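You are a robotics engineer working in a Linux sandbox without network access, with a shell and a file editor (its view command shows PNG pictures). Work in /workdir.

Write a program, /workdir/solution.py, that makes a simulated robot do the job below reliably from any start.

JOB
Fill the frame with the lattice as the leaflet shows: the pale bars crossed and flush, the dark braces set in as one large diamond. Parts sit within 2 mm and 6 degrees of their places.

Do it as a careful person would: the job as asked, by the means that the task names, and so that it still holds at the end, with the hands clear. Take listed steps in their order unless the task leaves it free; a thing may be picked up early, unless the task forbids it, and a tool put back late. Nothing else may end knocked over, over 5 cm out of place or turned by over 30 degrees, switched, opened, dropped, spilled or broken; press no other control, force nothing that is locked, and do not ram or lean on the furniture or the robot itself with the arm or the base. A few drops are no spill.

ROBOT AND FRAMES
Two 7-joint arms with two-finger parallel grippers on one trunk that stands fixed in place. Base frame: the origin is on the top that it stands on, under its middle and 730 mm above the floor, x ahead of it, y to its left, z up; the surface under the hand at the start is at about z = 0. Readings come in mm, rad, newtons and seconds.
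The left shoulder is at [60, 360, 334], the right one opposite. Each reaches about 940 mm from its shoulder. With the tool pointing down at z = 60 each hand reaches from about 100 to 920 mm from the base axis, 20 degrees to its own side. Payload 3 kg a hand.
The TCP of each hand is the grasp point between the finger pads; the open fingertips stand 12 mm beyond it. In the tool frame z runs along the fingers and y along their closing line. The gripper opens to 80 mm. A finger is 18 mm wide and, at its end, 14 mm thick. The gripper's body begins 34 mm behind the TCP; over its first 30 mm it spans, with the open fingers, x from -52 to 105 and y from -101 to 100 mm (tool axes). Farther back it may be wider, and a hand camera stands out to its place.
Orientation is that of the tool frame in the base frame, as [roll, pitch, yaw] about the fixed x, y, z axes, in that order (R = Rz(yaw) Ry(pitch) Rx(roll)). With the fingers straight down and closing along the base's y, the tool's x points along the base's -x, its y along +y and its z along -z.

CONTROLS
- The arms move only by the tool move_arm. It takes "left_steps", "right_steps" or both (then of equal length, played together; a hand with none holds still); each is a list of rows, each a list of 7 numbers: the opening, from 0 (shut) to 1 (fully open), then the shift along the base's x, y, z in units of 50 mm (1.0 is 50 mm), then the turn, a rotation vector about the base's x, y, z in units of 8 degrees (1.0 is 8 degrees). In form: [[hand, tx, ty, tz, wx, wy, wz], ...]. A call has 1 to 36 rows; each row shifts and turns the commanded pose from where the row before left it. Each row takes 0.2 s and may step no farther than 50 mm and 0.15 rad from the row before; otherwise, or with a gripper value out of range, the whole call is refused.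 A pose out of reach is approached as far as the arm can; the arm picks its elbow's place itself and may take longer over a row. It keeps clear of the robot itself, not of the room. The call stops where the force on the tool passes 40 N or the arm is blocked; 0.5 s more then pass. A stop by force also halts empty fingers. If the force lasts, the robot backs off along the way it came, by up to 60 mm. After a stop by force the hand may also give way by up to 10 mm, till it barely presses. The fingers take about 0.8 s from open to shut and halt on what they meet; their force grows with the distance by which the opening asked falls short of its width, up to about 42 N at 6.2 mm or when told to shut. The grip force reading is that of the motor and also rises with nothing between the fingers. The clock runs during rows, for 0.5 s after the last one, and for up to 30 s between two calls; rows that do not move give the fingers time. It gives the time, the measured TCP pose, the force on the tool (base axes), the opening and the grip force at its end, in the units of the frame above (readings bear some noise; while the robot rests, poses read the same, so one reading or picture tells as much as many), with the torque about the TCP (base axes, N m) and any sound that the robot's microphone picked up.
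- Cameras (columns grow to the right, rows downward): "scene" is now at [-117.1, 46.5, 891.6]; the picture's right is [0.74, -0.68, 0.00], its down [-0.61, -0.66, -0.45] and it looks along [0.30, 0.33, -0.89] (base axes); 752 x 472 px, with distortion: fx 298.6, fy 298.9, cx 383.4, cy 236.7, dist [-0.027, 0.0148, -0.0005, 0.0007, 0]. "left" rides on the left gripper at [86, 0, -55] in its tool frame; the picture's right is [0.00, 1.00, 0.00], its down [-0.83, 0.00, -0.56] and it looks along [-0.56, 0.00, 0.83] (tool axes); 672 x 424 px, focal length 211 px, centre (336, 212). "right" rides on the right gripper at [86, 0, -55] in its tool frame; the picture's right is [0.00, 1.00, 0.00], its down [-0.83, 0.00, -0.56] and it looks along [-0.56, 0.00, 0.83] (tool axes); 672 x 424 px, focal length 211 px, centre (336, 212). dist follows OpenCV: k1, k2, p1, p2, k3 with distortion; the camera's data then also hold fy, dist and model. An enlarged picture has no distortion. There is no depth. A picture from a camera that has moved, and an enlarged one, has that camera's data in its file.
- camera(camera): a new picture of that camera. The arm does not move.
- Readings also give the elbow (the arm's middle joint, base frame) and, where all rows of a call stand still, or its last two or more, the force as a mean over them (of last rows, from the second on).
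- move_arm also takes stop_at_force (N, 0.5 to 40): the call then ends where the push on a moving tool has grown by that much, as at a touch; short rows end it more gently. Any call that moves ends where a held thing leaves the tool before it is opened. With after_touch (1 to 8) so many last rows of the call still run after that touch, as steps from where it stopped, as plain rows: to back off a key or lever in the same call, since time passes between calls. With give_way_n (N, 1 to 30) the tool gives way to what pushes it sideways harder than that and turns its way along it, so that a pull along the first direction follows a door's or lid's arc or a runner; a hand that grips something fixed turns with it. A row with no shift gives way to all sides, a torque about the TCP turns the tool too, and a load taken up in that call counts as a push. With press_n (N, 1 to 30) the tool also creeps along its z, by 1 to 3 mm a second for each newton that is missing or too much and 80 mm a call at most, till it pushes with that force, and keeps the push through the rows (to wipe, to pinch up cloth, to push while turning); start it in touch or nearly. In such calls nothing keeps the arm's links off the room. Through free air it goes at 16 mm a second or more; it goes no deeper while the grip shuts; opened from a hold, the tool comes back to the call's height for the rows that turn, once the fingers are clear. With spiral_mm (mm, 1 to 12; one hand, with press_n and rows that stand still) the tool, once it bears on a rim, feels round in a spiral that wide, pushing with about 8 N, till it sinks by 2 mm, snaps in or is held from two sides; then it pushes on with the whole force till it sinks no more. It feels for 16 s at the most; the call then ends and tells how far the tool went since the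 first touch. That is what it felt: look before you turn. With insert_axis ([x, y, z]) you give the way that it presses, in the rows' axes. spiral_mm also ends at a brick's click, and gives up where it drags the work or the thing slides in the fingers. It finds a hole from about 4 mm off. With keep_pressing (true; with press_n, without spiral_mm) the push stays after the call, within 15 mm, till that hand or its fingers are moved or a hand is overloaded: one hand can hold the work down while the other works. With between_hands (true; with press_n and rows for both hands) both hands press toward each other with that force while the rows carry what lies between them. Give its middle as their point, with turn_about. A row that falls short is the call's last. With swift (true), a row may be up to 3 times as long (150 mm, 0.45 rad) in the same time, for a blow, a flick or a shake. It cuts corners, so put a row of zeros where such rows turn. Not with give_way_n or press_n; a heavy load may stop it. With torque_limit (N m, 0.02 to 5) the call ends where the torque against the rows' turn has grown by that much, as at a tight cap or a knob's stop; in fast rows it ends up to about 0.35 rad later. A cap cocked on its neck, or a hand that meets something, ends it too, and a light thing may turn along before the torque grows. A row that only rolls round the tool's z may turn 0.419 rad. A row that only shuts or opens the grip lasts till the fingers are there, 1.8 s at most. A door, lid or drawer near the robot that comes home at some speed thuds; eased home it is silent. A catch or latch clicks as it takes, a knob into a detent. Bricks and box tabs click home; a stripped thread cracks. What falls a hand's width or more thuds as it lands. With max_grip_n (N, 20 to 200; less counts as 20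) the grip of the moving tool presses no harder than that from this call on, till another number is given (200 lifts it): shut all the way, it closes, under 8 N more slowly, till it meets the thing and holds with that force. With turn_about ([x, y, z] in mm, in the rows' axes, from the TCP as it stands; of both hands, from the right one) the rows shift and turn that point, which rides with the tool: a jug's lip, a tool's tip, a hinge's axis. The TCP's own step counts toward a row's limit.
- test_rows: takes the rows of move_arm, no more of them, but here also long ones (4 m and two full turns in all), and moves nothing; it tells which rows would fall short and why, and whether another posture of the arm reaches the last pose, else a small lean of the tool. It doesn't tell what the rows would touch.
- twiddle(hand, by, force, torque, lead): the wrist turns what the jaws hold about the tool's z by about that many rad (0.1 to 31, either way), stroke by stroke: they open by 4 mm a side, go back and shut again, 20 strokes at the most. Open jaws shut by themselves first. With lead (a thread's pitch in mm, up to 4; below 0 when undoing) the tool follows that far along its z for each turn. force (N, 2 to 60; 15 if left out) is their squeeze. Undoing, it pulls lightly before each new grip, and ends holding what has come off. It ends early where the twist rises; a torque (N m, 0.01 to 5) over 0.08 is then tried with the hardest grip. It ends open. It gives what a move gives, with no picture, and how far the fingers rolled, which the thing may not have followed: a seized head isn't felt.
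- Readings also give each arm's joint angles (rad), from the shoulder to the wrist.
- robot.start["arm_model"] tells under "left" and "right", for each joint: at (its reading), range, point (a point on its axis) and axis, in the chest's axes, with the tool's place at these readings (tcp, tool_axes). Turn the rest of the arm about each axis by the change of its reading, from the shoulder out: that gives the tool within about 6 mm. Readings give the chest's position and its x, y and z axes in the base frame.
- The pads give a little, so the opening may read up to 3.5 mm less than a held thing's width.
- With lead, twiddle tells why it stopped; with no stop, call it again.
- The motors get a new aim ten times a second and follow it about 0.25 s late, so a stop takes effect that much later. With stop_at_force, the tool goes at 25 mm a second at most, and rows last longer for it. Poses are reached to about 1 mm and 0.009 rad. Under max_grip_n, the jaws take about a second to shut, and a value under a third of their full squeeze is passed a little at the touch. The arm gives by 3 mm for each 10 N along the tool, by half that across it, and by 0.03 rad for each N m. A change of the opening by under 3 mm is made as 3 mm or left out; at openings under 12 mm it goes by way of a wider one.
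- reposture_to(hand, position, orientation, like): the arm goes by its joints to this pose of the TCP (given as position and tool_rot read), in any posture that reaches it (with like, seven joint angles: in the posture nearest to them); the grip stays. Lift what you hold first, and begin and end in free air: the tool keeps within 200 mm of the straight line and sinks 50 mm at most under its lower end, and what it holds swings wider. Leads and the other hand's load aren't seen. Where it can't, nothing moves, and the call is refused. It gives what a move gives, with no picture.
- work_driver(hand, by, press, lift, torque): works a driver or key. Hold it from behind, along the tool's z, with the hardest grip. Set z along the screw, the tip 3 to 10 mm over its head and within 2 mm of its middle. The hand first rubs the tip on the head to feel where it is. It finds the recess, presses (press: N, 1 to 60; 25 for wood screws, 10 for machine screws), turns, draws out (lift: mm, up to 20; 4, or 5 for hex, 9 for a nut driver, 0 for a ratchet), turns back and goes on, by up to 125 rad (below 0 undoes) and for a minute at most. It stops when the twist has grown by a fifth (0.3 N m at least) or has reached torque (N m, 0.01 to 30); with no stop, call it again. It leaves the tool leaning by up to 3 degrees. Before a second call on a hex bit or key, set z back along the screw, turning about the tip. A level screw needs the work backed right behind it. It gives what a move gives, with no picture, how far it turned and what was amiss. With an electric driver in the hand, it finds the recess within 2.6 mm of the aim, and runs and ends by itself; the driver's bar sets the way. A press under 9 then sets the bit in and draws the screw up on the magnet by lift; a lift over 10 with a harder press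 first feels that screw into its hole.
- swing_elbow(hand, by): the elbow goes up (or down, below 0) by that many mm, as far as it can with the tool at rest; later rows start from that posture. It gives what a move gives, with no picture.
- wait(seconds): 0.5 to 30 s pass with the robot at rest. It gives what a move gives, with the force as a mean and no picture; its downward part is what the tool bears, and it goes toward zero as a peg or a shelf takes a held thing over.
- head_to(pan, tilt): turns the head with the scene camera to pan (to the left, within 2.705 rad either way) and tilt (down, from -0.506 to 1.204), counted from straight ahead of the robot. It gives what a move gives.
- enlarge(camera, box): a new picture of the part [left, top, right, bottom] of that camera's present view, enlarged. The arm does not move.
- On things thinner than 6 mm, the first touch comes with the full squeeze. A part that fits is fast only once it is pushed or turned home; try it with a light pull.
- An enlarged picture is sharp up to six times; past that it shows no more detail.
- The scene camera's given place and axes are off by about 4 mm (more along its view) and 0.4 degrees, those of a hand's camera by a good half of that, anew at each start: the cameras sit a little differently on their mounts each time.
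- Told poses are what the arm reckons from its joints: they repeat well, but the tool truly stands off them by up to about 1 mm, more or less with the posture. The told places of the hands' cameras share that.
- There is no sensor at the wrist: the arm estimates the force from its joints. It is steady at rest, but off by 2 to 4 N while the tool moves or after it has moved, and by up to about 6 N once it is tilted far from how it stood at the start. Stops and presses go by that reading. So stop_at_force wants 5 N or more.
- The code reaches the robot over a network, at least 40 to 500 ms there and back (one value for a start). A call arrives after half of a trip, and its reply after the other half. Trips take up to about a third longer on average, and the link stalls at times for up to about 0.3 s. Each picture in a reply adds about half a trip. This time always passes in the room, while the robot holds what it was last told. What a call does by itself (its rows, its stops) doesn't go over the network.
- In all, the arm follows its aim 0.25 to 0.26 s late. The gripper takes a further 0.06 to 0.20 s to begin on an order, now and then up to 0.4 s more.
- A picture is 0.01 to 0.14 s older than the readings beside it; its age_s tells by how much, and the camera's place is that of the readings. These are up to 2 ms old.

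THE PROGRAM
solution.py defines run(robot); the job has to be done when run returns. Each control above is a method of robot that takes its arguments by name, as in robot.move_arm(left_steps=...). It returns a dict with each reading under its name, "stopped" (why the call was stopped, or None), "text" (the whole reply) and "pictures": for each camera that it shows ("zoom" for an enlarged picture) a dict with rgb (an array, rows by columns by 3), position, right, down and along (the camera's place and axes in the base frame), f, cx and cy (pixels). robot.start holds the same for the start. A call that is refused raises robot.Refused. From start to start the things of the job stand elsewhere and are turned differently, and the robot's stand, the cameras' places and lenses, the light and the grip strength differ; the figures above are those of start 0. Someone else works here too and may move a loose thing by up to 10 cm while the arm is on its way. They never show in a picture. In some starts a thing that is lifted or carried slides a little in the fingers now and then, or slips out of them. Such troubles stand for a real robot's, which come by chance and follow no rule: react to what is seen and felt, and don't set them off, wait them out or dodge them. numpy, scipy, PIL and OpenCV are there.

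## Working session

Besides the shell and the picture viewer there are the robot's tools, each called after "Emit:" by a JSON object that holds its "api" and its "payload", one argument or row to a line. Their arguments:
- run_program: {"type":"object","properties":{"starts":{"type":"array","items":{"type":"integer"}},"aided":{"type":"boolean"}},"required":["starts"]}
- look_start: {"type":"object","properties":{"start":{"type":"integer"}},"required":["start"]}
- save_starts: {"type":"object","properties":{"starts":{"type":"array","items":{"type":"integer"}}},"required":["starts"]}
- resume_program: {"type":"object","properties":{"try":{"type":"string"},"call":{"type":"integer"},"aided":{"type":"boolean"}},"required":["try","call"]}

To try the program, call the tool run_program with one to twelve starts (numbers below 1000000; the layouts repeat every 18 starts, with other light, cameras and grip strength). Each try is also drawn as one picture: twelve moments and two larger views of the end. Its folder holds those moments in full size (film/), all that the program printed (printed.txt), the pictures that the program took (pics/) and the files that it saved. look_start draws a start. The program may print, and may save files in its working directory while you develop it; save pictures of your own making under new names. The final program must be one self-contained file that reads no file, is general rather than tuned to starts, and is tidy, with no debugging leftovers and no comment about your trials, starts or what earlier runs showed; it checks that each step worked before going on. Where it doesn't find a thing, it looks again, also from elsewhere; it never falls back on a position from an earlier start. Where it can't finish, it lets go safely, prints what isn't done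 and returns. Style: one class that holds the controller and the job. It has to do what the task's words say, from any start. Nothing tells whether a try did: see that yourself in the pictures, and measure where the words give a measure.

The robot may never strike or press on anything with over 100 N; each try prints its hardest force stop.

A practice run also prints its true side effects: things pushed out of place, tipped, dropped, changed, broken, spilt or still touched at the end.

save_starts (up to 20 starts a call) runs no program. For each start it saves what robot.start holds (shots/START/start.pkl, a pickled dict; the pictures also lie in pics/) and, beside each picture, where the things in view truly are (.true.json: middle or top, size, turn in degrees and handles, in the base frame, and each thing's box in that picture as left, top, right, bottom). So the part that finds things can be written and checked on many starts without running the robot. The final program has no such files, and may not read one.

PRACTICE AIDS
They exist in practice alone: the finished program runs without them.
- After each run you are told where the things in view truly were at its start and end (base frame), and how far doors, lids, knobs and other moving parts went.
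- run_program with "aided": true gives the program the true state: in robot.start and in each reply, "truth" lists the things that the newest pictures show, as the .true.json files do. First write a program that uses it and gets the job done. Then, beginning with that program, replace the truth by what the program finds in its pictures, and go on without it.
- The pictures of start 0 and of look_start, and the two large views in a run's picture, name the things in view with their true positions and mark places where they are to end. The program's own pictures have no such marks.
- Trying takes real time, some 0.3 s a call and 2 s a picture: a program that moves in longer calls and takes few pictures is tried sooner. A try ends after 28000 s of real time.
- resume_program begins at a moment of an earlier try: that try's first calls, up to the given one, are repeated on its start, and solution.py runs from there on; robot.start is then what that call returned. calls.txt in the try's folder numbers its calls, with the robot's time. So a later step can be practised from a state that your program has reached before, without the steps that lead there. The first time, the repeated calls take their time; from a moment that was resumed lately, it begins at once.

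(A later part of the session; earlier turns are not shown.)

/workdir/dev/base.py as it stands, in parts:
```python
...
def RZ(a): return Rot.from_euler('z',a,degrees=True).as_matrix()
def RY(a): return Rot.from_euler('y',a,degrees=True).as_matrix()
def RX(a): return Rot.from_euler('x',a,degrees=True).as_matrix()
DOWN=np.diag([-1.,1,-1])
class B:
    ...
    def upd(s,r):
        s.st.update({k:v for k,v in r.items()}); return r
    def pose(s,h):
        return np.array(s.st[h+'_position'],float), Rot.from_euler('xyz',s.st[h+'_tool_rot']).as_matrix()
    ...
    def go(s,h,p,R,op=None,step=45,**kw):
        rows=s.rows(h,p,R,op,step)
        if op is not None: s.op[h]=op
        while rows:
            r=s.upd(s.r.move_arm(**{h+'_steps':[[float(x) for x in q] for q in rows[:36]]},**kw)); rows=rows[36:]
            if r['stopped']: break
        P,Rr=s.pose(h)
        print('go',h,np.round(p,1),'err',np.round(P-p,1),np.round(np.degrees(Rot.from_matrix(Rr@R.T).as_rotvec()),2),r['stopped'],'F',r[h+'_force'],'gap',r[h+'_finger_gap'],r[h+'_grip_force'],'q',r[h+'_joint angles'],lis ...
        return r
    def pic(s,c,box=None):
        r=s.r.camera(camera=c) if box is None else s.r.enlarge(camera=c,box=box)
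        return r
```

View /tmp/a.png

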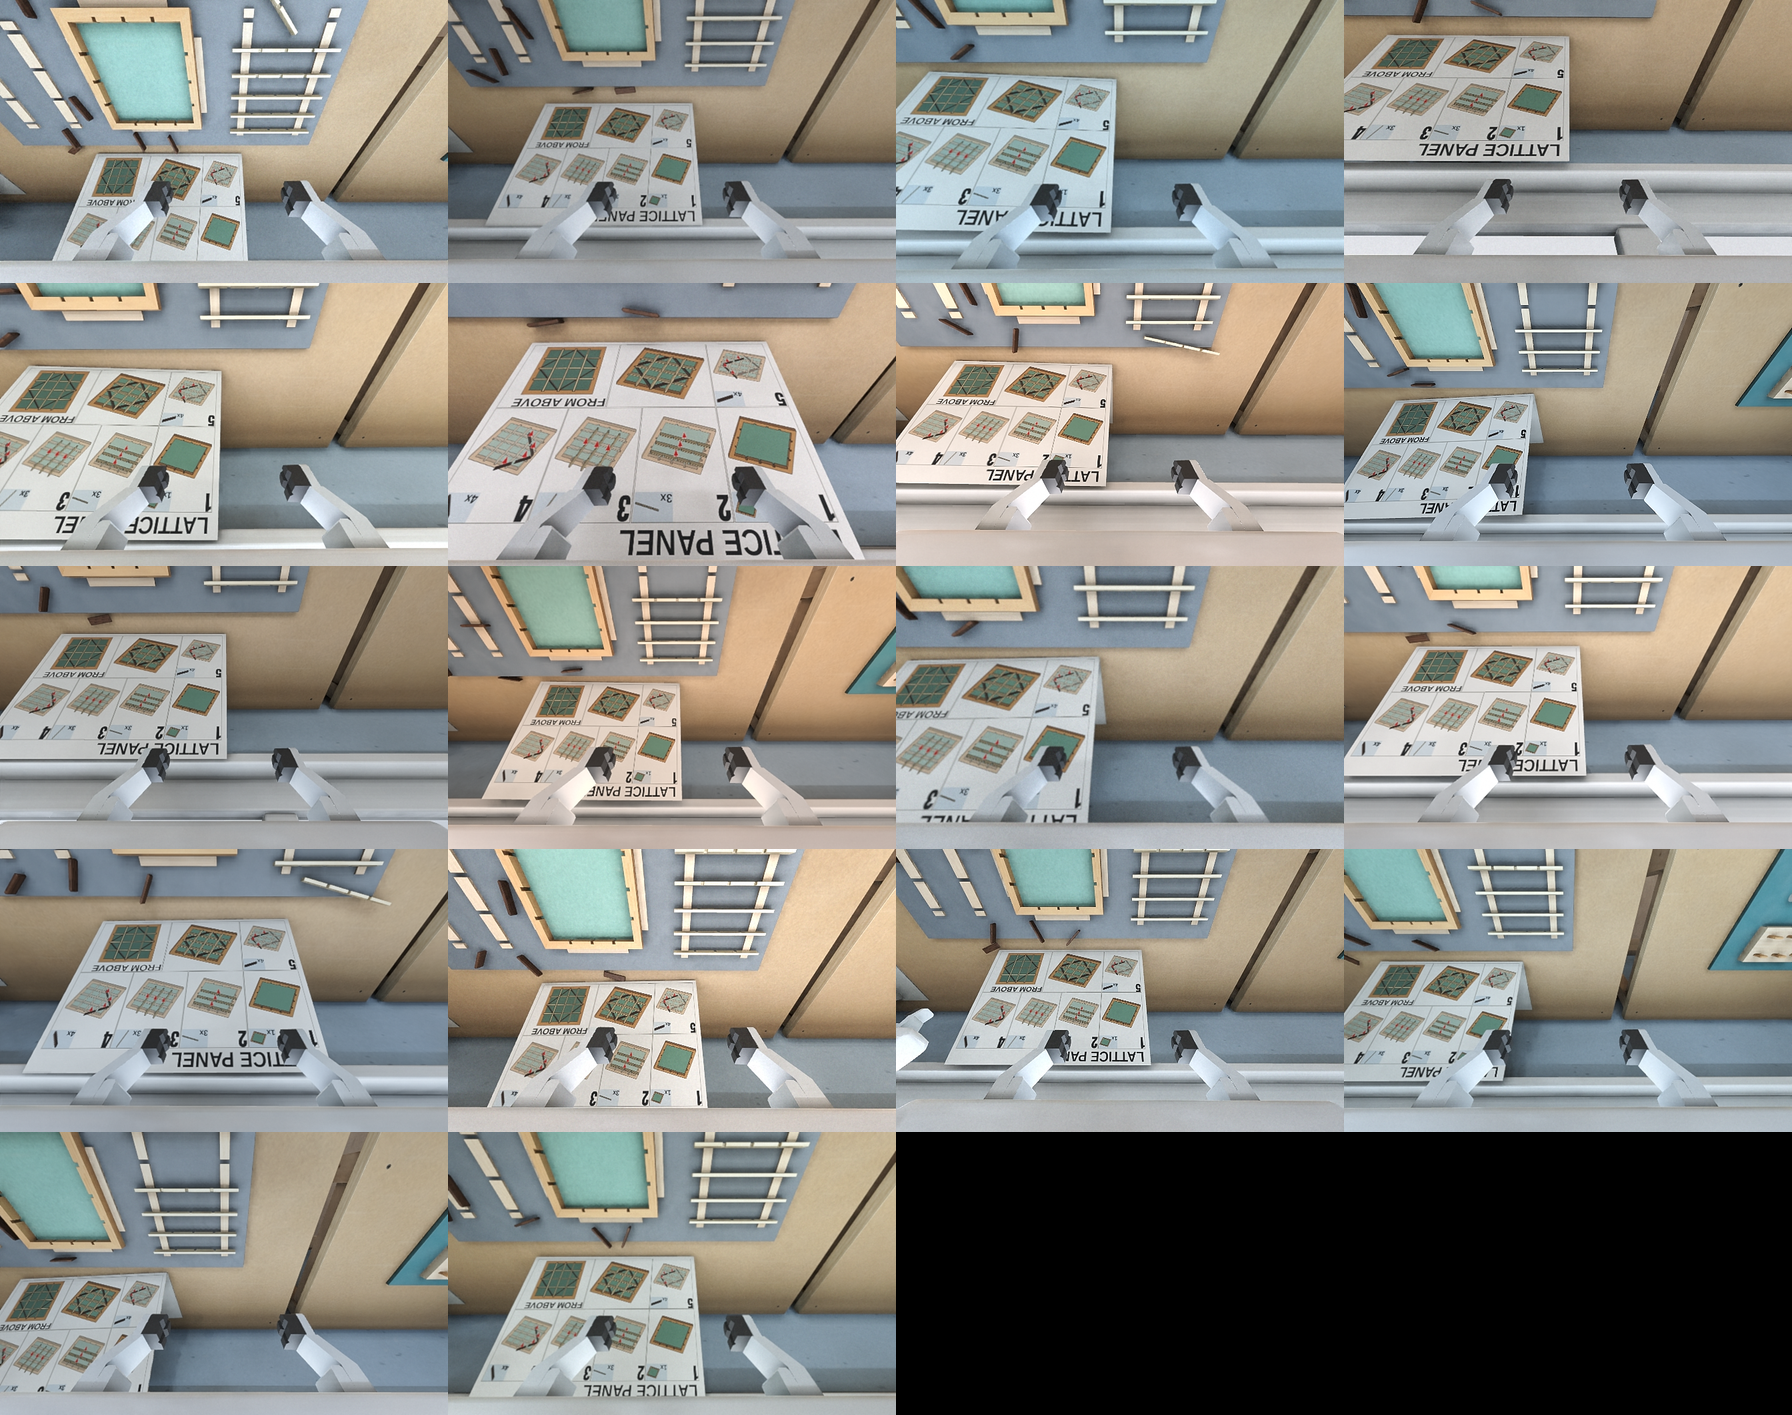

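```bash
cd /workdir; cat > dev/kin.py <<'EOF'
def skew(a): return np.array([[0,-a[2],a[1]],[a[2],0,-a[0]],[-a[1],a[0],0.]])
class Kin:
    def __init__(s,m,chest):
        s.at=np.array(m['at']); s.rng=np.array(m['range']); s.pt=np.array(m['point'])+chest; s.ax=np.array(m['axis']); s.ax/=np.linalg.norm(s.ax,axis=1)[:,None]
        s.tcp=np.array(m['tcp'])+chest; s.R=np.array(m['tool_axes']).T
        s.K=[skew(a) for a in s.ax]; s.K2=[k@k for k in s.K]
    def fk(s,q):
        R=np.eye(3); t=np.zeros(3); P=np.zeros((7,3)); A=np.zeros((7,3))
        for i in range(7):
            P[i]=R@s.pt[i]+t; A[i]=R@s.ax[i]; d=q[i]-s.at[i]
            R=R@(np.eye(3)+math.sin(d)*s.K[i]+(1-math.cos(d))*s.K2[i]); t=P[i]-R@s.pt[i]
        return R@s.tcp+t,R@s.R,P,A
    def ik(s,p,R,q,m=0.05,it=60):
        q=np.array(q,float); lo=s.rng[:,0]+m; hi=s.rng[:,1]-m
        for _ in range(it):
            t,Rt,P,A=s.fk(q); e=np.r_[(p-t)/300,Rot.from_matrix(R@Rt.T).as_rotvec()]
            if np.linalg.norm(e)<1e-3: return q
            J=np.r_[np.cross(A,t-P).T/300,A.T]
            w=np.ones(7)
            for k in range(3):
                Jw=J*w; dq=w*(Jw.T@np.linalg.solve(Jw@Jw.T+1e-3*np.eye(6),e))
                bad=((q<=lo+1e-6)&(dq<0))|((q>=hi-1e-6)&(dq>0))
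                if not bad.any(): break
                w[bad]=0
            q=np.clip(q+dq*min(1,0.4/max(1e-9,np.abs(dq).max())),lo,hi)
        return None
EOF
cat > dev/e3.py <<'EOF'
def run(robot):
    b=B(robot)
    K={h:Kin(robot.start['arm_model'][h],np.array([0,0,334.])) for h in ('left','right')}
    b.go('right',[350,-400,300],DOWN)
    b.go('left',[400,360,150],DOWN)
    def test(h,p,R):
        p0,R0=b.pose(h); d=np.array(p)-p0; w=np.degrees(Rot.from_matrix(R@R0.T).as_rotvec())
        r=robot.test_rows(**{h+'_steps':[[1.,d[0]/50,d[1]/50,0,*(w/8)],[1,0,0,d[2]/50,0,0,0]]})
        q=K[h].ik(np.array(p,float),R,b.st[h+'_joint angles'],m=0.0)
        print(h,p,r['text'][:230],'| mine',None if q is None else np.round(q,2))
    for x in (360,340,320,300,280,260,240,220): test('left',[x,360,35],DOWN)
    for x in (320,300,280,260,240,220): test('left',[x,360,35],RY(20)@DOWN)
    for y in (150,100,50,0): test('left',[200,y,35],DOWN)
    for x in (280,260,240,220):
        b.go('left',[400,360,150],DOWN)
        b.go('left',[x,360,150],DOWN);  b.go('left',[x,360,70],DOWN); print(b.st['left_elbow'])
    b.go('left',[400,500,300],DOWN);b.go('left',[150,750,300],RZ(70)@DOWN)
    b.go('right',[350,0,200],DOWN)
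    for y in (330,350,370,390,410,430,450): test('right',[343,y,35],DOWN)
    for y in (390,410,430,450,470,490): test('right',[343,y,35],RX(20)@DOWN)
    b.go('right',[343,400,200],DOWN); b.go('right',[343,400,70],DOWN)
EOF
cat dev/base.py dev/kin.py dev/e3.py > solution.py
```

```text
(no output)
```

Emit:
{"api": "run_program", "payload": {
  "starts": [0]
}}

```text
start 0: the program ran to its end; ended at 36 s after 50 calls; force stops 0; side effects: none; picture: runs/006_start0/film.png
truly, at the start (base frame, mm): notched bar middle [202.0, 612.0, 19.0], turned 46.0 degrees; notched bar middle [292.0, 670.0, 19.0], turned -90.0 degrees; notched bar middle [334.0, 670.0, 19.0], turned -90.0 degrees; notched bar middle [376.0, 670.0, 19.0], turned -90.0 degrees; notched bar middle [418.0, 670.0, 19.0], turned -90.0 degrees; notched bar middle [460.0, 670.0, 19.0], turned -90.0 degrees; pointed brace middle [224.0, 170.0, 19.0], turned 175.0 degrees; pointed brace middle [402.0, 239.0, 19.0], turned 13.0 degrees; pointed brace middle [501.0, 425.0, 19.0], turned 13.0 degrees; pointed brace middle [492.0, 340.0, 19.0], turned 9.0 degrees; pointed brace middle [219.0, 247.0, 19.0], turned 0.0 degrees; pointed brace middle [527.0, 139.0, 8.0], turned -57.0 degrees; pointed brace middle [336.0, 23.0, 19.0], turned 171.0 degrees; pointed brace middle [482.0, 167.0, 19.0], turned -180.0 degrees; lattice frame middle [343.0, 400.0, 20.0], turned -90.0 degrees; lattice panel parts board middle [355.0, 400.0, 8.0], turned -90.0 degrees
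truly, at the end (base frame, mm): notched bar middle [202.0, 612.0, 19.0], turned 46.0 degrees; notched bar middle [292.0, 670.0, 19.0], turned -90.0 degrees; notched bar middle [334.0, 670.0, 19.0], turned -90.0 degrees; notched bar middle [376.0, 670.0, 19.0], turned -90.0 degrees; notched bar middle [418.0, 670.0, 19.0], turned -90.0 degrees; notched bar middle [460.0, 670.0, 19.0], turned -90.0 degrees; pointed brace middle [224.0, 170.0, 19.0], turned 175.0 degrees; pointed brace middle [402.0, 239.0, 19.0], turned 13.0 degrees; pointed brace middle [501.0, 425.0, 19.0], turned 13.0 degrees; pointed brace middle [492.0, 340.0, 19.0], turned 9.0 degrees; pointed brace middle [219.0, 247.0, 19.0], turned 0.0 degrees; pointed brace middle [527.0, 139.0, 8.0], turned -57.0 degrees; pointed brace middle [336.0, 23.0, 19.0], turned 171.0 degrees; pointed brace middle [482.0, 167.0, 19.0], turned -180.0 degrees; lattice frame middle [343.0, 400.0, 20.0], turned -90.0 degrees; lattice panel parts board middle [355.0, 400.0, 8.0], turned -90.0 degrees
 0.2 -1.2 -0.2] [ 0.09 -0.11 -0.02] None F [-0.5, 0.1, -1.4] gap 80.0 0.1 q [-1.443, -0.922, 0.956, 2.621, 0.75, 1.269, -1.004] [] t 23.9
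go left [150 750 300] err [-0.7  0.4 -0.3] [-0.32 -0.22 -0.01] None F [1.1, 0.7, -0.9] gap 80.0 0.0 q [-2.288, -0.644, 0.883, 2.552, 0.548, 1.107, -0.564] [] t 26.6
go right [350   0 200] err [-0.4 -0.4  0.2] [-0.26  0.06 -0.09] None F [-0.7, -0.3, -0.7] gap 80.0 0.0 q [0.637, -0.047, 0.258, 2.503, 0.016, 0.688, 0.883] [] t 29.3
right [343, 330, 35] every row is in reach | mine [ 0.99  1.04  0.27  1.25 -0.3   0.88  1.32]
right [343, 350, 35] every row is in reach | mine [ 1.02  1.12  0.27  1.11 -0.3   0.95  1.32]
right [343, 370, 35] every row is in reach | mine [ 1.06  1.22  0.27  0.92 -0.29  1.04  1.31]
right [343, 390, 35] every row is in reach | mine [ 1.13  1.44  0.26  0.5  -0.27  1.22  1.26]
right [343, 410, 35] right hand would fall short: row 1, 2 (row 1: the arm is stretched; short by 17.0 mm and 0.0 rad; no clear posture reaches the last pose from here; it does with the tool turned by [0.524, 0.0, 0.0] rad about the base axes) | mine None
right [343, 430, 35] right hand would fall short: row 1, 2 (row 1: the arm would meet the other arm; short by 38.0 mm and 0.0 rad; no clear posture reaches the last pose from here) | mine None
right [343, 450, 35] right hand would fall short: row 1, 2 (row 1: the arm is stretched; short by 57.0 mm and 0.0 rad; no clear posture reaches the last pose from here) | mine None
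right [343, 390, 35] every row is in reach | mine [ 1.    1.11  0.27  1.25 -0.17  0.49  1.22]
right [343, 410, 35] every row is in reach | mine [ 1.03  1.18  0.27  1.1  -0.17  0.56  1.23]
right [343, 430, 35] every row is in reach | mine [ 1.06  1.28  0.27  0.91 -0.17  0.65  1.22]
right [343, 450, 35] every row is in reach | mine None
right [343, 470, 35] right hand would fall short: row 1, 2 (row 1: the arm is stretched; short by 9.0 mm and 0.0 rad; no clear posture reaches the last pose from here) | mine None
right [343, 490, 35] right hand would fall short: row 1, 2 (row 1: the arm is stretched; short by 32.0 mm and 0.017 rad; no clear posture reaches the last pose from here) | mine None
go right [343 400 200] err [ 0.9 -8.1  0.5] [ 0.09 -0.11 -0.03] None F [0.1, 0.6, -1.2] gap 80.0 0.1 q [1.141, 1.19, 0.229, 0.52, -0.215, 1.44, 1.255] [] t 34.5
go right [343 400  70] err [-1.  -2.7 32.7] [ 0.32 -0.17  0.02] None F [-1.8, -1.1, 0.3] gap 80.0 0.1 q [1.166, 1.333, 0.168, 0.503, -0.169, 1.306, 1.25] [] t 35.8
```

```bash
cd /workdir; cat $(ls -d runs/* | tail -1)/printed.txt | cut -c1-330
```

```text
go right [ 350 -400  300] err [-0.3  1.1 -0.3] [ 0.26 -0.11  0.09] None F [0.7, 0.2, -0.3] gap 80.0 0.0 q [0.192, -0.859, -0.326, 2.861, -0.265, 1.124, 0.089] [] t 2.6
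go left [400 360 150] err [ 0.2 -0.6 -0.2] [ 0.21 -0.   -0.02] None F [-1.0, 1.4, -1.2] gap 80.0 0.0 q [-0.332, -0.26, 0.387, 2.908, 0.202, 0.485, -0.136] [] t 4.5
left [360, 360, 35] every row is in reach | mine [-0.04  0.2  -0.04  2.97 -0.29 -0.03  0.21]
left [340, 360, 35] every row is in reach | mine [ 0.    0.18 -0.    3.04 -0.01 -0.07  0.01]
left [320, 360, 35] left hand would fall short: row 1, 2 (row 1: the arm would meet the robot's body; short by 6.0 mm and 0.0 rad; another posture of the arm reaches the last pose) | mine [-0.16  0.19  0.38  3.04  0.79 -0.1  -0.57]
left [300, 360, 35] left hand would fall short: row 1, 2 (row 1: the arm would meet the robot's body; short by 26.0 mm and 0.0 rad; another posture of the arm reaches the last pose) | mine [-1.92 -0.3   2.36  2.95  1.66  0.21 -1.2 ]
left [280, 360, 35] left hand would fall short: row 1, 2 (row 1: the arm would meet the robot's body; short by 46.0 mm and 0.0 rad; another posture of the arm reaches the last pose) | mine [-1.68 -0.35  2.19  2.99  1.76  0.29 -1.23]
left [260, 360, 35] left hand would fall short: row 1, 2 (row 1: joint 4 at its end (1 is at the shoulder); short by 67.0 mm and 0.0 rad; no clear posture reaches the last pose from here; it does with the tool turned by [-0.192, 0.192, 0.0] rad about | mine [-1.52 -0.38  2.11  3.04  1.85  0.34 -1.25]
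left [240, 360, 35] left hand would fall short: row 1, 2 (row 1: the arm would meet the robot's body; short by 86.0 mm and 0.0 rad; no clear posture reaches the last pose from here; it does with the tool turned by [-0.367, 0.367, 0.0] rad about the b | mine [-1.86 -0.24  2.4   3.04  2.01  0.18 -1.46]
left [220, 360, 35] left hand would fall short: row 1, 2 (row 1: the arm would meet the robot's body; short by 107.0 mm and 0.0 rad; no clear posture reaches the last pose from here) | mine [-2.12 -0.2   2.63  3.04  2.21  0.12 -1.69]
left [320, 360, 35] every row is in reach | mine [-0.46  0.17  0.4   2.89 -0.19  0.45  0.13]
left [300, 360, 35] every row is in reach | mine [-0.46  0.14  0.4   2.95 -0.18  0.42  0.12]
left [280, 360, 35] every row is in reach | mine [-0.44  0.11  0.39  3.01 -0.15  0.39  0.1 ]
left [260, 360, 35] every row is in reach | mine [-1.25  0.2   1.02  3.04 -0.62  0.42  0.41]
left [240, 360, 35] left hand would fall short: row 1, 2 (row 1: the arm would meet the robot's body; short by 30.0 mm and 0.07 rad; no clear posture reaches the last pose from here; it does with the tool turned by [-0.244, 0.0, 0.087] rad about the  | mine [-1.49 -0.43  1.93  3.04  1.09  0.61 -0.7 ]
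left [220, 360, 35] left hand would fall short: row 1, 2 (row 1: the arm would meet the robot's body; short by 61.0 mm and 0.122 rad; no clear posture reaches the last pose from here; it does with the tool turned by [-0.175, 0.192, 0.07] rad about th | mine None
left [200, 150, 35] left hand would fall short: row 1, 2 (row 1: joint 2, 4 at its end (1 is at the shoulder); short by 130.0 mm and 0.0 rad; another posture of the arm reaches the last pose) | mine [-0.76 -0.39  2.19  2.93  1.63  0.31 -0.16]
left [200, 100, 35] every row is in reach | mine [-1.48 -0.24  2.84  2.88  1.15  0.08  0.22]
left [200, 50, 35] every row is in reach | mine [ 0.76  0.26  0.21  2.82 -0.68  0.09  1.65]
left [200, 0, 35] every row is in reach | mine [ 0.54  0.36  0.48  2.67 -0.82  0.22  1.81]
go left [400 360 150] err [ 0.2 -0.2  0. ] [ 0.02 -0.11  0.02] None F [-0.6, 1.1, -1.2] gap 80.0 0.1 q [-0.33, -0.262, 0.382, 2.909, 0.208, 0.482, -0.143] [] t 8.9
go left [280 360 150] err [46.5  0.9  0.1] [ 0.02 -0.23 -0.09] None F [-1.1, 0.4, -2.1] gap 80.0 0.2 q [-0.904, -1.063, 1.288, 3.033, 1.234, 1.094, -0.787] [] t 10.9
go left [280 360  70] err [46.6  1.  80.3] [ 0.02 -0.11  0.02] None F [-1.0, 0.4, -2.3] gap 80.0 0.1 q [-0.904, -1.061, 1.286, 3.032, 1.232, 1.093, -0.787] [] t 11.8
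[-41.1, 103.2, 509.1]
go left [400 360 150] err [-0.1 -0.3 -0.6] [-0.03  0.11 -0.02] None F [0.2, 1.0, -1.8] gap 80.0 0.2 q [-1.206, -0.948, 1.426, 2.805, 1.208, 1.035, -0.815] [] t 12.9
go left [260 360 150] err [66.7  0.1  0.2] [ 0.03 -0.23  0.02] None F [0.8, 1.5, -1.4] gap 80.0 0.0 q [-0.901, -1.056, 1.283, 3.032, 1.229, 1.087, -0.784] [] t 14.1
go left [260 360  70] err [65.7  0.3 79.1] [ 0.03 -0.11  0.02] None F [-0.9, -0.1, -1.7] gap 80.0 0.0 q [-0.902, -1.068, 1.293, 3.033, 1.241, 1.1, -0.789] [] t 15.0
[-42.0, 102.0, 506.2]
go left [400 360 150] err [ 0.3 -0.3 -0.4] [-0.26  0.4  -0.09] None F [-0.4, 0.9, -2.0] gap 80.0 0.1 q [-1.216, -0.96, 1.428, 2.8, 1.211, 1.054, -0.822] [] t 16.1
go left [240 360 150] err [85.9 -0.1  0. ] [-0.02 -0.11 -0.02] None F [-0.1, 1.3, -1.8] gap 80.0 0.0 q [-0.901, -1.066, 1.288, 3.033, 1.236, 1.098, -0.785] [] t 17.4
go left [240 360  70] err [86.  -0.2 80. ] [-0.02  0.   -0.02] None F [0.0, 1.7, -1.0] gap 80.0 0.1 q [-0.902, -1.066, 1.288, 3.032, 1.234, 1.098, -0.785] [] t 18.3
[-42.0, 103.0, 507.0]
go left [400 360 150] err [ 0.3 -0.2  0. ] [-0.02  0.11 -0.03] None F [0.7, 1.1, -1.6] gap 80.0 0.0 q [-1.21, -0.955, 1.428, 2.801, 1.21, 1.042, -0.817] [] t 19.4
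go left [220 360 150] err [ 1.06e+02 -1.00e-01 -1.00e-01] [-0.03 -0.11 -0.02] None F [-0.6, 0.9, -1.6] gap 80.0 0.0 q [-0.899, -1.059, 1.286, 3.033, 1.232, 1.091, -0.782] [] t 20.7
go left [220 360  70] err [106.3  -0.2  80. ] [-0.03  0.   -0.02] None F [-0.6, 0.9, -1.8] gap 80.0 0.1 q [-0.901, -1.059, 1.286, 3.032, 1.23, 1.093, -0.782] [] t 21.5
[-42.1, 104.1, 509.1]
go left [400 500 300] err [ 0.2 -1.2 -0.2] [ 0.09 -0.11 -0.02] None F [-0.5, 0.1, -1.4] gap 80.0 0.1 q [-1.443, -0.922, 0.956, 2.621, 0.75, 1.269, -1.004] [] t 23.9
go left [150 750 300] err [-0.7  0.4 -0.3] [-0.32 -0.22 -0.01] None F [1.1, 0.7, -0.9] gap 80.0 0.0 q [-2.288, -0.644, 0.883, 2.552, 0.548, 1.107, -0.564] [] t 26.6
go right [350   0 200] err [-0.4 -0.4  0.2] [-0.26  0.06 -0.09] None F [-0.7, -0.3, -0.7] gap 80.0 0.0 q [0.637, -0.047, 0.258, 2.503, 0.016, 0.688, 0.883] [] t 29.3
right [343, 330, 35] every row is in reach | mine [ 0.99  1.04  0.27  1.25 -0.3   0.88  1.32]
right [343, 350, 35] every row is in reach | mine [ 1.02  1.12  0.27  1.11 -0.3   0.95  1.32]
right [343, 370, 35] every row is in reach | mine [ 1.06  1.22  0.27  0.92 -0.29  1.04  1.31]
right [343, 390, 35] every row is in reach | mine [ 1.13  1.44  0.26  0.5  -0.27  1.22  1.26]
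right [343, 410, 35] right hand would fall short: row 1, 2 (row 1: the arm is stretched; short by 17.0 mm and 0.0 rad; no clear posture reaches the last pose from here; it does with the tool turned by [0.524, 0.0, 0.0] rad about the base axes) | mine None
right [343, 430, 35] right hand would fall short: row 1, 2 (row 1: the arm would meet the other arm; short by 38.0 mm and 0.0 rad; no clear posture reaches the last pose from here) | mine None
right [343, 450, 35] right hand would fall short: row 1, 2 (row 1: the arm is stretched; short by 57.0 mm and 0.0 rad; no clear posture reaches the last pose from here) | mine None
right [343, 390, 35] every row is in reach | mine [ 1.    1.11  0.27  1.25 -0.17  0.49  1.22]
right [343, 410, 35] every row is in reach | mine [ 1.03  1.18  0.27  1.1  -0.17  0.56  1.23]
right [343, 430, 35] every row is in reach | mine [ 1.06  1.28  0.27  0.91 -0.17  0.65  1.22]
right [343, 450, 35] every row is in reach | mine None
right [343, 470, 35] right hand would fall short: row 1, 2 (row 1: the arm is stretched; short by 9.0 mm and 0.0 rad; no clear posture reaches the last pose from here) | mine None
right [343, 490, 35] right hand would fall short: row 1, 2 (row 1: the arm is stretched; short by 32.0 mm and 0.017 rad; no clear posture reaches the last pose from here) | mine None
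go right [343 400 200] err [ 0.9 -8.1  0.5] [ 0.09 -0.11 -0.03] None F [0.1, 0.6, -1.2] gap 80.0 0.1 q [1.141, 1.19, 0.229, 0.52, -0.215, 1.44, 1.255] [] t 34.5
go right [343 400  70] err [-1.  -2.7 32.7] [ 0.32 -0.17  0.02] None F [-1.8, -1.1, 0.3] gap 80.0 0.1 q [1.166, 1.333, 0.168, 0.503, -0.169, 1.306, 1.25] [] t 35.8
```

```bash
cd /workdir; cat >> dev/base.py <<'EOF'
UP=np.array([0,0,1.])
def dirv(a): return np.array([math.cos(math.radians(a)),math.sin(math.radians(a)),0])
def tool(y,th=0):
    y=np.array(y,float); x0=np.cross(y,-UP); t=math.radians(th)
    z=-math.cos(t)*UP-math.sin(t)*x0
    return np.c_[np.cross(y,z),y,z]
def proj(pic,P):
    d=np.array(P)-pic['position']; z=d@pic['along']
    return pic['cx']+pic['f']*(d@pic['right'])/z, pic['cy']+pic['f']*(d@pic['down'])/z
def handcam(b,h):
    p,R=b.pose(h)
    return dict(position=p+R@[86,0,-55],right=R@[0,1,0],down=R@[-.8275,0,-.5616],along=R@[-.5616,0,.8275],f=210.7,cx=336,cy=212)
def zoom(b,h,P,w=60,name=None,near=60):
    u,v=proj(handcam(b,h),P); r=b.pic(h,[int(u-w),int(v-w*.63),int(u+w),int(v+w*.63)])
    for t in r.get('truth',[]):
        if np.linalg.norm(np.array(t['centre'])-P)<near: print('   truth',t['name'],t['centre'],t['yaw'],t['tilt'],t['foot_top_z'])
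    return r
def grip(b,h,op,n=1,**kw):
    b.op[h]=op
    r=b.upd(b.r.move_arm(**{h+'_steps':[[op,0,0,0,0,0,0]]*n},**kw)); print('grip',h,op,r[h+'_finger_gap'],r[h+'_grip_force'],r[h+'_force'],r['stopped'],r['time']); return r
def lookat(c,t,up=(-1,0,0)):
    a=np.array(t,float)-c; a/=np.linalg.norm(a); d=-np.array(up,float); d-=a*(d@a); d/=np.linalg.norm(d); r=np.cross(d,a)
    Rc=np.c_[r,d,a]; Rt=np.array([[0,1,0],[-.8275,0,-.5616],[-.5616,0,.8275]]).T
    R=Rot.from_matrix(Rc@Rt.T).as_matrix(); return np.array(c)-R@[86,0,-55],R
EOF
cat > dev/e4.py <<'EOF'
def run(robot):
    b=B(robot); h='left'
    C=np.array([308,-208,2.5]); L=dirv(17)
    p,R=lookat([600,-260,190],C+[0,0,10],up=(1,0,0))
    b.go('right',[450,-500,350],DOWN)
    R0=tool(-L,0); print(R0)
    b.go(h,[400,-100,150],R0)
    b.go(h,C+[0,0,80],R0)
    zoom(b,h,C)
    th=26
    R=tool(-L,th); x0=R0[:,0]; corner=np.array([8.5,0,12])
    tgt=C+x0*4; tgt[2]=0
    b.go(h,tgt+[0,0,6]-R@corner,R)
    r=b.go(h,tgt+[0,0,-4]-R@corner,R,step=1,stop_at_force=6); print(r['text'][:300])
    p,Rr=b.pose(h); print('corner',p+Rr@corner)
    b.go(h,tgt+[0,0,4]-R@corner,R)
    b.go(h,tgt+[0,0,0.5]-R@corner,R)
    grip(b,h,0,max_grip_n=25)
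    zoom(b,h,C,80)
    b.go(h,tgt+[0,0,30]-R@corner,R,step=10)
    zoom(b,h,C+[0,0,30],80)
    R2=tool(-L,-48)
    b.go(h,tgt+[0,0,40]-R2@corner,R2)
    zoom(b,h,C+[0,0,40],80)
    b.go(h,tgt+[0,0,20]-R2@corner,R2)
    r=b.go(h,tgt+[0,0,5]-R2@corner,R2,step=1,stop_at_force=6); print(r['text'][:300])
    p,Rr=b.pose(h); print('corner',p+Rr@corner,'other',p+Rr@[-8.5,0,12],'box',p+Rr@[-52,0,-45])
    zoom(b,h,C+[0,0,5],80)
    grip(b,h,1)
    zoom(b,h,C+[0,0,5],80)
    b.go(h,p+[0,0,40],R2)
    b.go(h,C+[0,0,80],R0)
    zoom(b,h,C)
EOF
cat dev/base.py dev/kin.py dev/e4.py > solution.py
cat > dev/last.sh <<'EOF'
#!/bin/bash
d=$(ls -d /workdir/runs/* | tail -1); cut -c1-${1:-200} $d/printed.txt
EOF
chmod +x dev/last.sh
cat > dev/mont.py <<'EOF'
import sys,glob
from PIL import Image, ImageDraw
# mont.py run pattern cols width [idx...]
d=sys.argv[1]
if d=='last': d=sorted(glob.glob('/workdir/runs/*'))[-1]
else: d=glob.glob(f'/workdir/runs/{d}*')[0]
f=sorted(glob.glob(f'{d}/pics/{sys.argv[2]}.png'),key=lambda x:int(x.split('/')[-1].split('_')[0])); c=int(sys.argv[3]); w=int(sys.argv[4]); h=int(w*424/672)
if len(sys.argv)>5: f=[x for x in f if int(x.split('/')[-1].split('_')[0]) in [int(a) for a in sys.argv[5:]]]
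im=Image.new('RGB',(c*w,((len(f)+c-1)//c)*h))
for i,x in enumerate(f):
    a=Image.open(x).resize((w,h),Image.LANCZOS); ImageDraw.Draw(a).text((3,3),x.split('/')[-1],fill=(255,0,0)); im.paste(a,((i%c)*w,(i//c)*h))
im.save('/tmp/a.png')
EOF
```

```text
(no output)
```

Emit:
{"api": "run_program", "payload": {
  "starts": [16],
  "aided": true
}}

```text
start 16: the program ran to its end; ended at 71 s after 27 calls; force stops 0; side effects: none; picture: runs/007_start16/film.png
truly, at the start (base frame, mm): notched bar middle [334.0, 470.0, 19.0], turned -90.0 degrees; notched bar middle [376.0, 470.0, 19.0], turned -90.0 degrees; notched bar middle [418.0, 470.0, 19.0], turned -90.0 degrees; notched bar middle [460.0, 470.0, 19.0], turned -90.0 degrees; pointed brace middle [189.0, 174.0, 3.0], turned -84.0 degrees; pointed brace middle [323.0, 42.0, 19.0], turned -47.0 degrees; pointed brace middle [482.0, 142.0, 19.0], turned -87.0 degrees; pointed brace middle [403.0, 67.0, 19.0], turned 14.0 degrees; pointed brace middle [403.0, -182.0, 19.0], turned 18.0 degrees; pointed brace middle [308.0, -208.0, 3.0], turned 17.0 degrees; pointed brace middle [226.0, -68.0, 19.0], turned 85.0 degrees; pointed brace middle [469.0, -167.0, 19.0], turned -95.0 degrees; lattice panel leaflet middle [637.0, 178.0, 133.0], turned -87.0 degrees; lattice panel parts board middle [355.0, 200.0, 8.0], turned -90.0 degrees; lattice frame middle [343.0, 200.0, 20.0], turned -90.0 degrees
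truly, at the end (base frame, mm): notched bar middle [250.0, 470.0, 19.0], turned -90.0 degrees; notched bar middle [334.0, 470.0, 19.0], turned -90.0 degrees; notched bar middle [376.0, 470.0, 19.0], turned -90.0 degrees; notched bar middle [418.0, 470.0, 19.0], turned -90.0 degrees; notched bar middle [460.0, 470.0, 19.0], turned -90.0 degrees; pointed brace middle [323.0, 42.0, 19.0], turned -47.0 degrees; pointed brace middle [482.0, 142.0, 19.0], turned -87.0 degrees; pointed brace middle [403.0, 67.0, 19.0], turned 14.0 degrees; pointed brace middle [403.0, -182.0, 19.0], turned 18.0 degrees; pointed brace middle [308.0, -208.0, 3.0], turned 17.0 degrees; pointed brace middle [469.0, -167.0, 19.0], turned -95.0 degrees; split spindle middle [316.0, -385.0, 82.0], turned 10.0 degrees; split spindle middle [264.0, -385.0, 82.0], turned -90.0 degrees; spindle block middle [290.0, -385.0, 11.0], turned -90.0 degrees; turned knob middle [275.0, -462.0, 193.0], turned -90.0 degrees; top rail middle [275.0, -580.0, 166.0], turned -90.0 degrees
: [-17.0, 90.1, 500.0]
right
corner [402.07526015 -95.99212409 141.08303923]
go left [ 308.5 -209.5   18.5] err [ 91.4 121.7 134.6] [-24.91  -7.05  -1.95] None F [-0.5, 0.6, 0.0] gap 80.1 0.0 q [-1.004, -0.958, 1.806, 2.087, 1.098, 1.105, 2.073] [] t 56.2
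go left [ 308.5 -209.5   15. ] err [ 91.4 121.7 138.1] [-24.91  -7.05  -1.95] None F [-0.5, 0.6, 0.0] gap 80.1 0.1 q [-1.004, -0.958, 1.806, 2.087, 1.098, 1.105, 2.073] [] t 57.1
grip left 0 0.0 16.5 [-0.4, 0.6, 0.0] None 58.8
   truth pointed brace [308.0, -208.0, 3.0] 17.0 90 [0.0, 5.0]
go left [ 308.5 -209.5   44.5] err [ 91.4 121.7 108.5] [-24.91  -7.05  -1.95] None F [-0.5, 0.6, 0.0] gap 0.0 17.1 q [-1.004, -0.958, 1.806, 2.087, 1.098, 1.105, 2.073] [] t 59.9
   truth pointed brace [308.0, -208.0, 3.0] 17.0 90 [0.0, 5.0]
go left [ 304.9 -197.9   41.7] err [26.3 31.9 31.7] [13.19  3.66 -0.37] None F [-0.3, 1.3, -0.3] gap 0.0 16.2 q [-0.976, -0.913, 2.142, 2.164, 2.089, 0.606, 1.508] [] t 62.1
   truth pointed brace [308.0, -208.0, 3.0] 17.0 90 [0.0, 5.0]
go left [ 304.9 -197.9   21.7] err [ 0.2 -0.1 -0.3] [-0.11 -0.1  -0.04] None F [-0.7, 0.8, 1.2] gap 0.0 16.9 q [-1.183, -0.89, 2.407, 2.061, 2.676, 0.569, 0.92] [] t 64.0
go left [ 304.9 -197.9    6.7] err [ 0.1  0.2 12.8] [-0.03  0.05 -0.18] stopped in row 5 (left hand): the force on the tool changed by as much as was asked; the commanded pose now lies on the row's line, as far along as the tool got F [-0.1, 0.8, 1.5] gap 0.0 16.3 q [-1.185, -0.895, 2.409, 2.059, 2.674, 0.574, 0.923] [] t 65.6
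time: 65.6
left_position: [305.0, -197.7, 19.5]
left_tool_rot: [3.14, -0.838, -1.276]
left_force: [-0.1, 0.8, 1.5]
left_moment: [-0.01, 0.0, 0.06]
left_finger_gap: 0.0
left_grip_force: 16.3
left_joint angles: [-1.185, -0.895, 2.409, 2.059, 2.674, 0.574, 0.923]
left_elbow: [3.8, 75.0, 484.1]
right_po
corner [ 309.22534003 -211.68123106   17.79070787] other [ 305.92121522 -200.79964777    5.15449387] box [ 285.24347421 -132.38850917   10.95079804]
   truth pointed brace [308.0, -208.0, 3.0] 17.0 90 [0.0, 5.0]
grip left 1 77.4 0.1 [-10.2, -5.4, 9.6] None 67.5
go left [ 305.  -197.7   59.5] err [ 5.2  6.  -5. ] [0.31 0.11 0.56] None F [-0.9, 0.4, -0.3] gap 80.1 0.0 q [-1.162, -0.803, 2.37, 2.107, 2.604, 0.532, 0.949] [] t 68.7
go left [ 308.  -208.    82.5] err [  0.9   5.4 -10.8] [-18.2   -5.73   0.42] None F [-1.7, -0.1, -0.5] gap 80.1 0.1 q [-1.052, -0.874, 2.238, 2.04, 1.456, 0.565, 2.07] [] t 70.2
   truth pointed brace [308.0, -208.0, 3.0] 17.0 90 [0.0, 5.0]
```

```bash
cd /workdir; dev/last.sh 170; python3 dev/mont.py last '*zoom' 3 448
```

```text
go right [ 450 -500  350] err [ 0.1 -0.4 -0.5] [0.09 0.   0.09] None F [1.6, 0.3, -2.7] gap 80.1 0.0 q [0.07, -0.452, -0.379, 2.454, -0.18, 1.119, -0.197] [] t 3.4
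[[ 0.2923717  -0.95630476 -0.        ]
 [-0.95630476 -0.2923717   0.        ]
 [-0.         -0.         -1.        ]]
go left [ 400 -100  150] err [-0.4 11.9  2.6] [ 0.14  0.14 -2.  ] None F [-0.5, 0.7, 0.0] gap 80.1 0.0 q [-1.004, -0.96, 1.808, 2.087, 1.1, 1.107, 2.073] [] t 7.5
go left [ 308.  -208.    82.5] err [ 91.9 120.2  70.6] [ 0.09  0.12 -2.  ] None F [-0.5, 0.7, 0.0] gap 80.1 0.0 q [-1.004, -0.958, 1.806, 2.087, 1.098, 1.105, 2.073] [] t
   truth pointed brace [308.0, -208.0, 3.0] 17.0 90 [0.0, 5.0]
go left [ 308.5 -209.5   20.5] err [ 91.4 121.7 132.6] [-24.91  -7.05  -1.95] None F [-0.5, 0.6, 0.1] gap 80.1 0.0 q [-1.004, -0.958, 1.806, 2.087, 1.098, 1.105, 2.073] [
go left [ 308.5 -209.5   10.5] err [ 91.4 121.7 142.6] [-24.91  -7.05  -1.95] None F [-0.5, 0.6, 0.0] gap 80.1 0.0 q [-1.004, -0.958, 1.806, 2.087, 1.098, 1.105, 2.073] [
time: 55.4
left_position: [399.9, -87.8, 153.1]
left_tool_rot: [3.14, 0.002, -1.309]
left_force: [-0.5, 0.6, 0.0]
left_moment: [-0.09, -0.14, 0.03]
left_finger_gap: 80.1
left_grip_force: 0.0
left_joint angles: [-1.004, -0.958, 1.806, 2.087, 1.098, 1.105, 2.073]
left_elbow: [-17.0, 90.1, 500.0]
right
corner [402.07526015 -95.99212409 141.08303923]
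go left [ 308.5 -209.5   18.5] err [ 91.4 121.7 134.6] [-24.91  -7.05  -1.95] None F [-0.5, 0.6, 0.0] gap 80.1 0.0 q [-1.004, -0.958, 1.806, 2.087, 1.098, 1.105, 2.073] [
go left [ 308.5 -209.5   15. ] err [ 91.4 121.7 138.1] [-24.91  -7.05  -1.95] None F [-0.5, 0.6, 0.0] gap 80.1 0.1 q [-1.004, -0.958, 1.806, 2.087, 1.098, 1.105, 2.073] [
grip left 0 0.0 16.5 [-0.4, 0.6, 0.0] None 58.8
   truth pointed brace [308.0, -208.0, 3.0] 17.0 90 [0.0, 5.0]
go left [ 308.5 -209.5   44.5] err [ 91.4 121.7 108.5] [-24.91  -7.05  -1.95] None F [-0.5, 0.6, 0.0] gap 0.0 17.1 q [-1.004, -0.958, 1.806, 2.087, 1.098, 1.105, 2.073] [
   truth pointed brace [308.0, -208.0, 3.0] 17.0 90 [0.0, 5.0]
go left [ 304.9 -197.9   41.7] err [26.3 31.9 31.7] [13.19  3.66 -0.37] None F [-0.3, 1.3, -0.3] gap 0.0 16.2 q [-0.976, -0.913, 2.142, 2.164, 2.089, 0.606, 1.508] [] t 6
   truth pointed brace [308.0, -208.0, 3.0] 17.0 90 [0.0, 5.0]
go left [ 304.9 -197.9   21.7] err [ 0.2 -0.1 -0.3] [-0.11 -0.1  -0.04] None F [-0.7, 0.8, 1.2] gap 0.0 16.9 q [-1.183, -0.89, 2.407, 2.061, 2.676, 0.569, 0.92] [] t 64.0
go left [ 304.9 -197.9    6.7] err [ 0.1  0.2 12.8] [-0.03  0.05 -0.18] stopped in row 5 (left hand): the force on the tool changed by as much as was asked; the commanded
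time: 65.6
left_position: [305.0, -197.7, 19.5]
left_tool_rot: [3.14, -0.838, -1.276]
left_force: [-0.1, 0.8, 1.5]
left_moment: [-0.01, 0.0, 0.06]
left_finger_gap: 0.0
left_grip_force: 16.3
left_joint angles: [-1.185, -0.895, 2.409, 2.059, 2.674, 0.574, 0.923]
left_elbow: [3.8, 75.0, 484.1]
right_po
corner [ 309.22534003 -211.68123106   17.79070787] other [ 305.92121522 -200.79964777    5.15449387] box [ 285.24347421 -132.38850917   10.95079804]
   truth pointed brace [308.0, -208.0, 3.0] 17.0 90 [0.0, 5.0]
grip left 1 77.4 0.1 [-10.2, -5.4, 9.6] None 67.5
go left [ 305.  -197.7   59.5] err [ 5.2  6.  -5. ] [0.31 0.11 0.56] None F [-0.9, 0.4, -0.3] gap 80.1 0.0 q [-1.162, -0.803, 2.37, 2.107, 2.604, 0.532, 0.949] [] t 68.7
go left [ 308.  -208.    82.5] err [  0.9   5.4 -10.8] [-18.2   -5.73   0.42] None F [-1.7, -0.1, -0.5] gap 80.1 0.1 q [-1.052, -0.874, 2.238, 2.04, 1.456, 0.565, 2.07] [
   truth pointed brace [308.0, -208.0, 3.0] 17.0 90 [0.0, 5.0]
```

View /tmp/a.png

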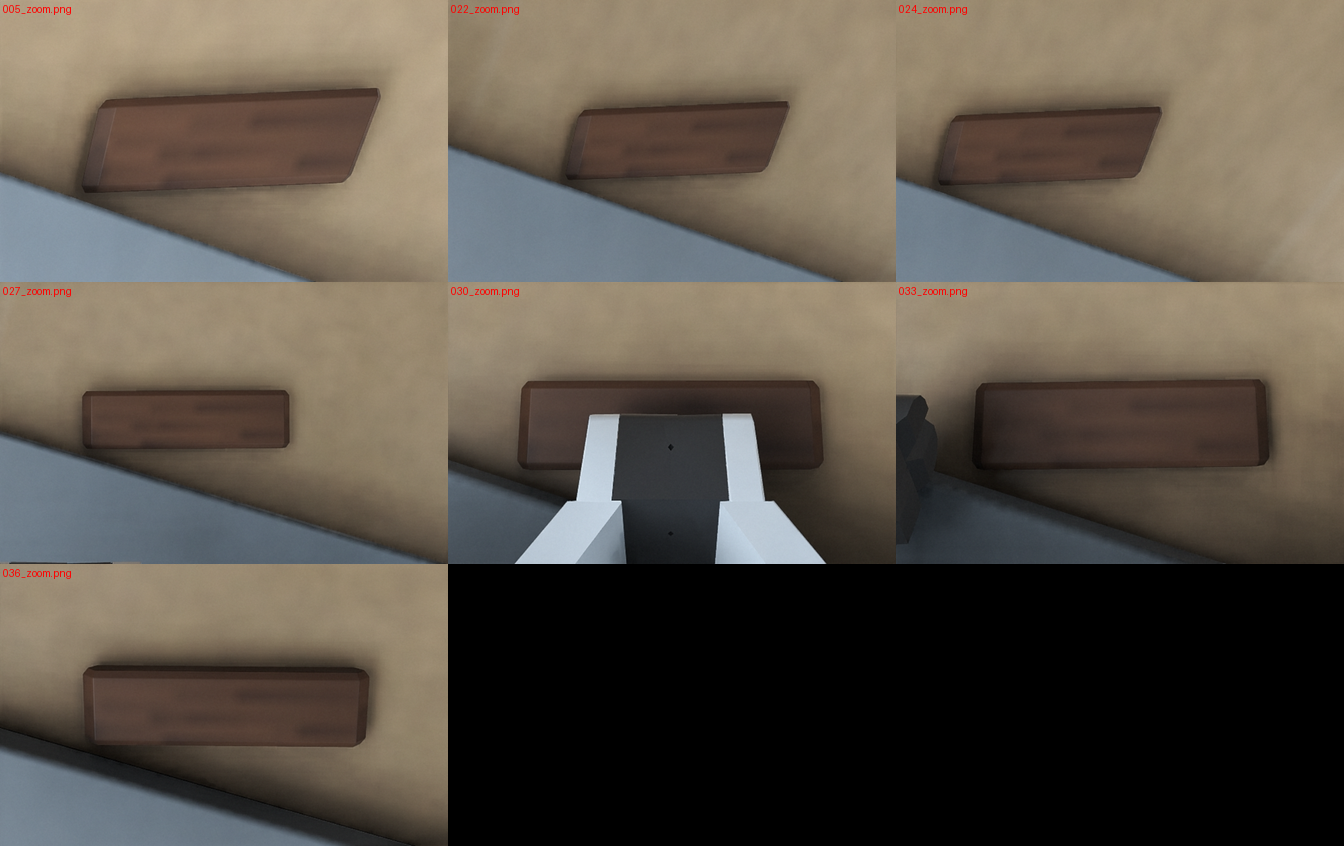

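```bash
cd /workdir; cat >> dev/kin.py <<'EOF'
def best_q(K,h,p,R):
    sg=1 if h=='right' else -1; sh=K.pt[0]; az=math.atan2(p[1]-sh[1],p[0]-sh[0])*sg
    best=None
    for q3 in (0,0.6,-0.6):
        for q7 in (-2.6,-0.8,1.0):
            q=K.ik(np.array(p,float),R,[az-q3,0.4,q3,2.0,0,0.7,q7],m=0.08)
            if q is None: continue
            mg=np.minimum(q-K.rng[:,0],K.rng[:,1]-q)
            c=np.sum(np.exp(-mg/0.25))+0.15*abs(q[2])+0.1*abs(q[4])
            if best is None or c<best[0]: best=(c,q)
    return None if best is None else best[1]
def jump(b,h,p,R):
    K=Kin(b.r.start['arm_model'][h],np.array([0,0,334.]))
    q=best_q(K,h,p,R); t0=b.st['time']
    r=b.upd(b.r.reposture_to(hand=h,position=[float(x) for x in p],orientation=[float(x) for x in Rot.from_matrix(R).as_euler('xyz')],like=[float(x) for x in q]))
    print('jump',h,np.round(p,1),'err',np.round(b.pose(h)[0]-p,1),'want',np.round(q,2),'got',r[h+'_joint angles'],r['stopped'],'dt',round(r['time']-t0,1))
EOF
python3 - <<'EOF'
s=open('/workdir/dev/base.py').read()
s=s.replace("""np.round(np.degrees(Rot.from_matrix(Rr@R.T).as_rotvec()),2),r['stopped'],'F',r[h+'_force'],'gap',r[h+'_finger_gap'],r[h+'_grip_force'],'q',r[h+'_joint angles'],list(r.get('pictures',{}).keys()),'t',r['time'])""",
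"""round(np.degrees(Rot.from_matrix(Rr@R.T).magnitude()),1),(r['stopped'] or '')[:20],'F',r[h+'_force'],'gap',r[h+'_finger_gap'],r[h+'_grip_force'],'t',r['time'])""")
open('/workdir/dev/base.py','w').write(s)
EOF
cat > dev/e5.py <<'EOF'
def run(robot):
    b=B(robot); h='left'
    wall=-190.; X=312
    b.go('right',[450,-550,350],DOWN)
    R=RX(10)@DOWN; tip=np.array([0,-40,12.])
    def at(y,z,**k): return b.go(h,np.array([X,y,z])-R@tip,R,**k)
    jump(b,h,np.array([X,-235,100])-R@tip,R)
    at(-238,8); r=at(-238,-3,step=1,stop_at_force=5); p,Rr=b.pose(h); print('tip',p+Rr@tip, 'outer', p+Rr@[0,-54,12])
    at(-236,6); at(-234,3.2)
    C=np.array([X,wall-8,5]); zoom(b,h,C,70)
    at(wall-19,3.2,step=3); zoom(b,h,C,70)
    at(wall-15.5,3.2,step=2); zoom(b,h,C,70)
    for a in (15,30,45,55,62):
        rad=15.6; t=math.radians(a)
        at(wall-rad*math.cos(t),3.2+rad*math.sin(t),step=2); zoom(b,h,C,70)
    at(wall-5.5,15,step=2); zoom(b,h,C,70)
    at(wall-15,16,step=3); zoom(b,h,C,70)
EOF
cat dev/base.py dev/kin.py dev/e5.py > solution.py
```

```text
(no output)
```

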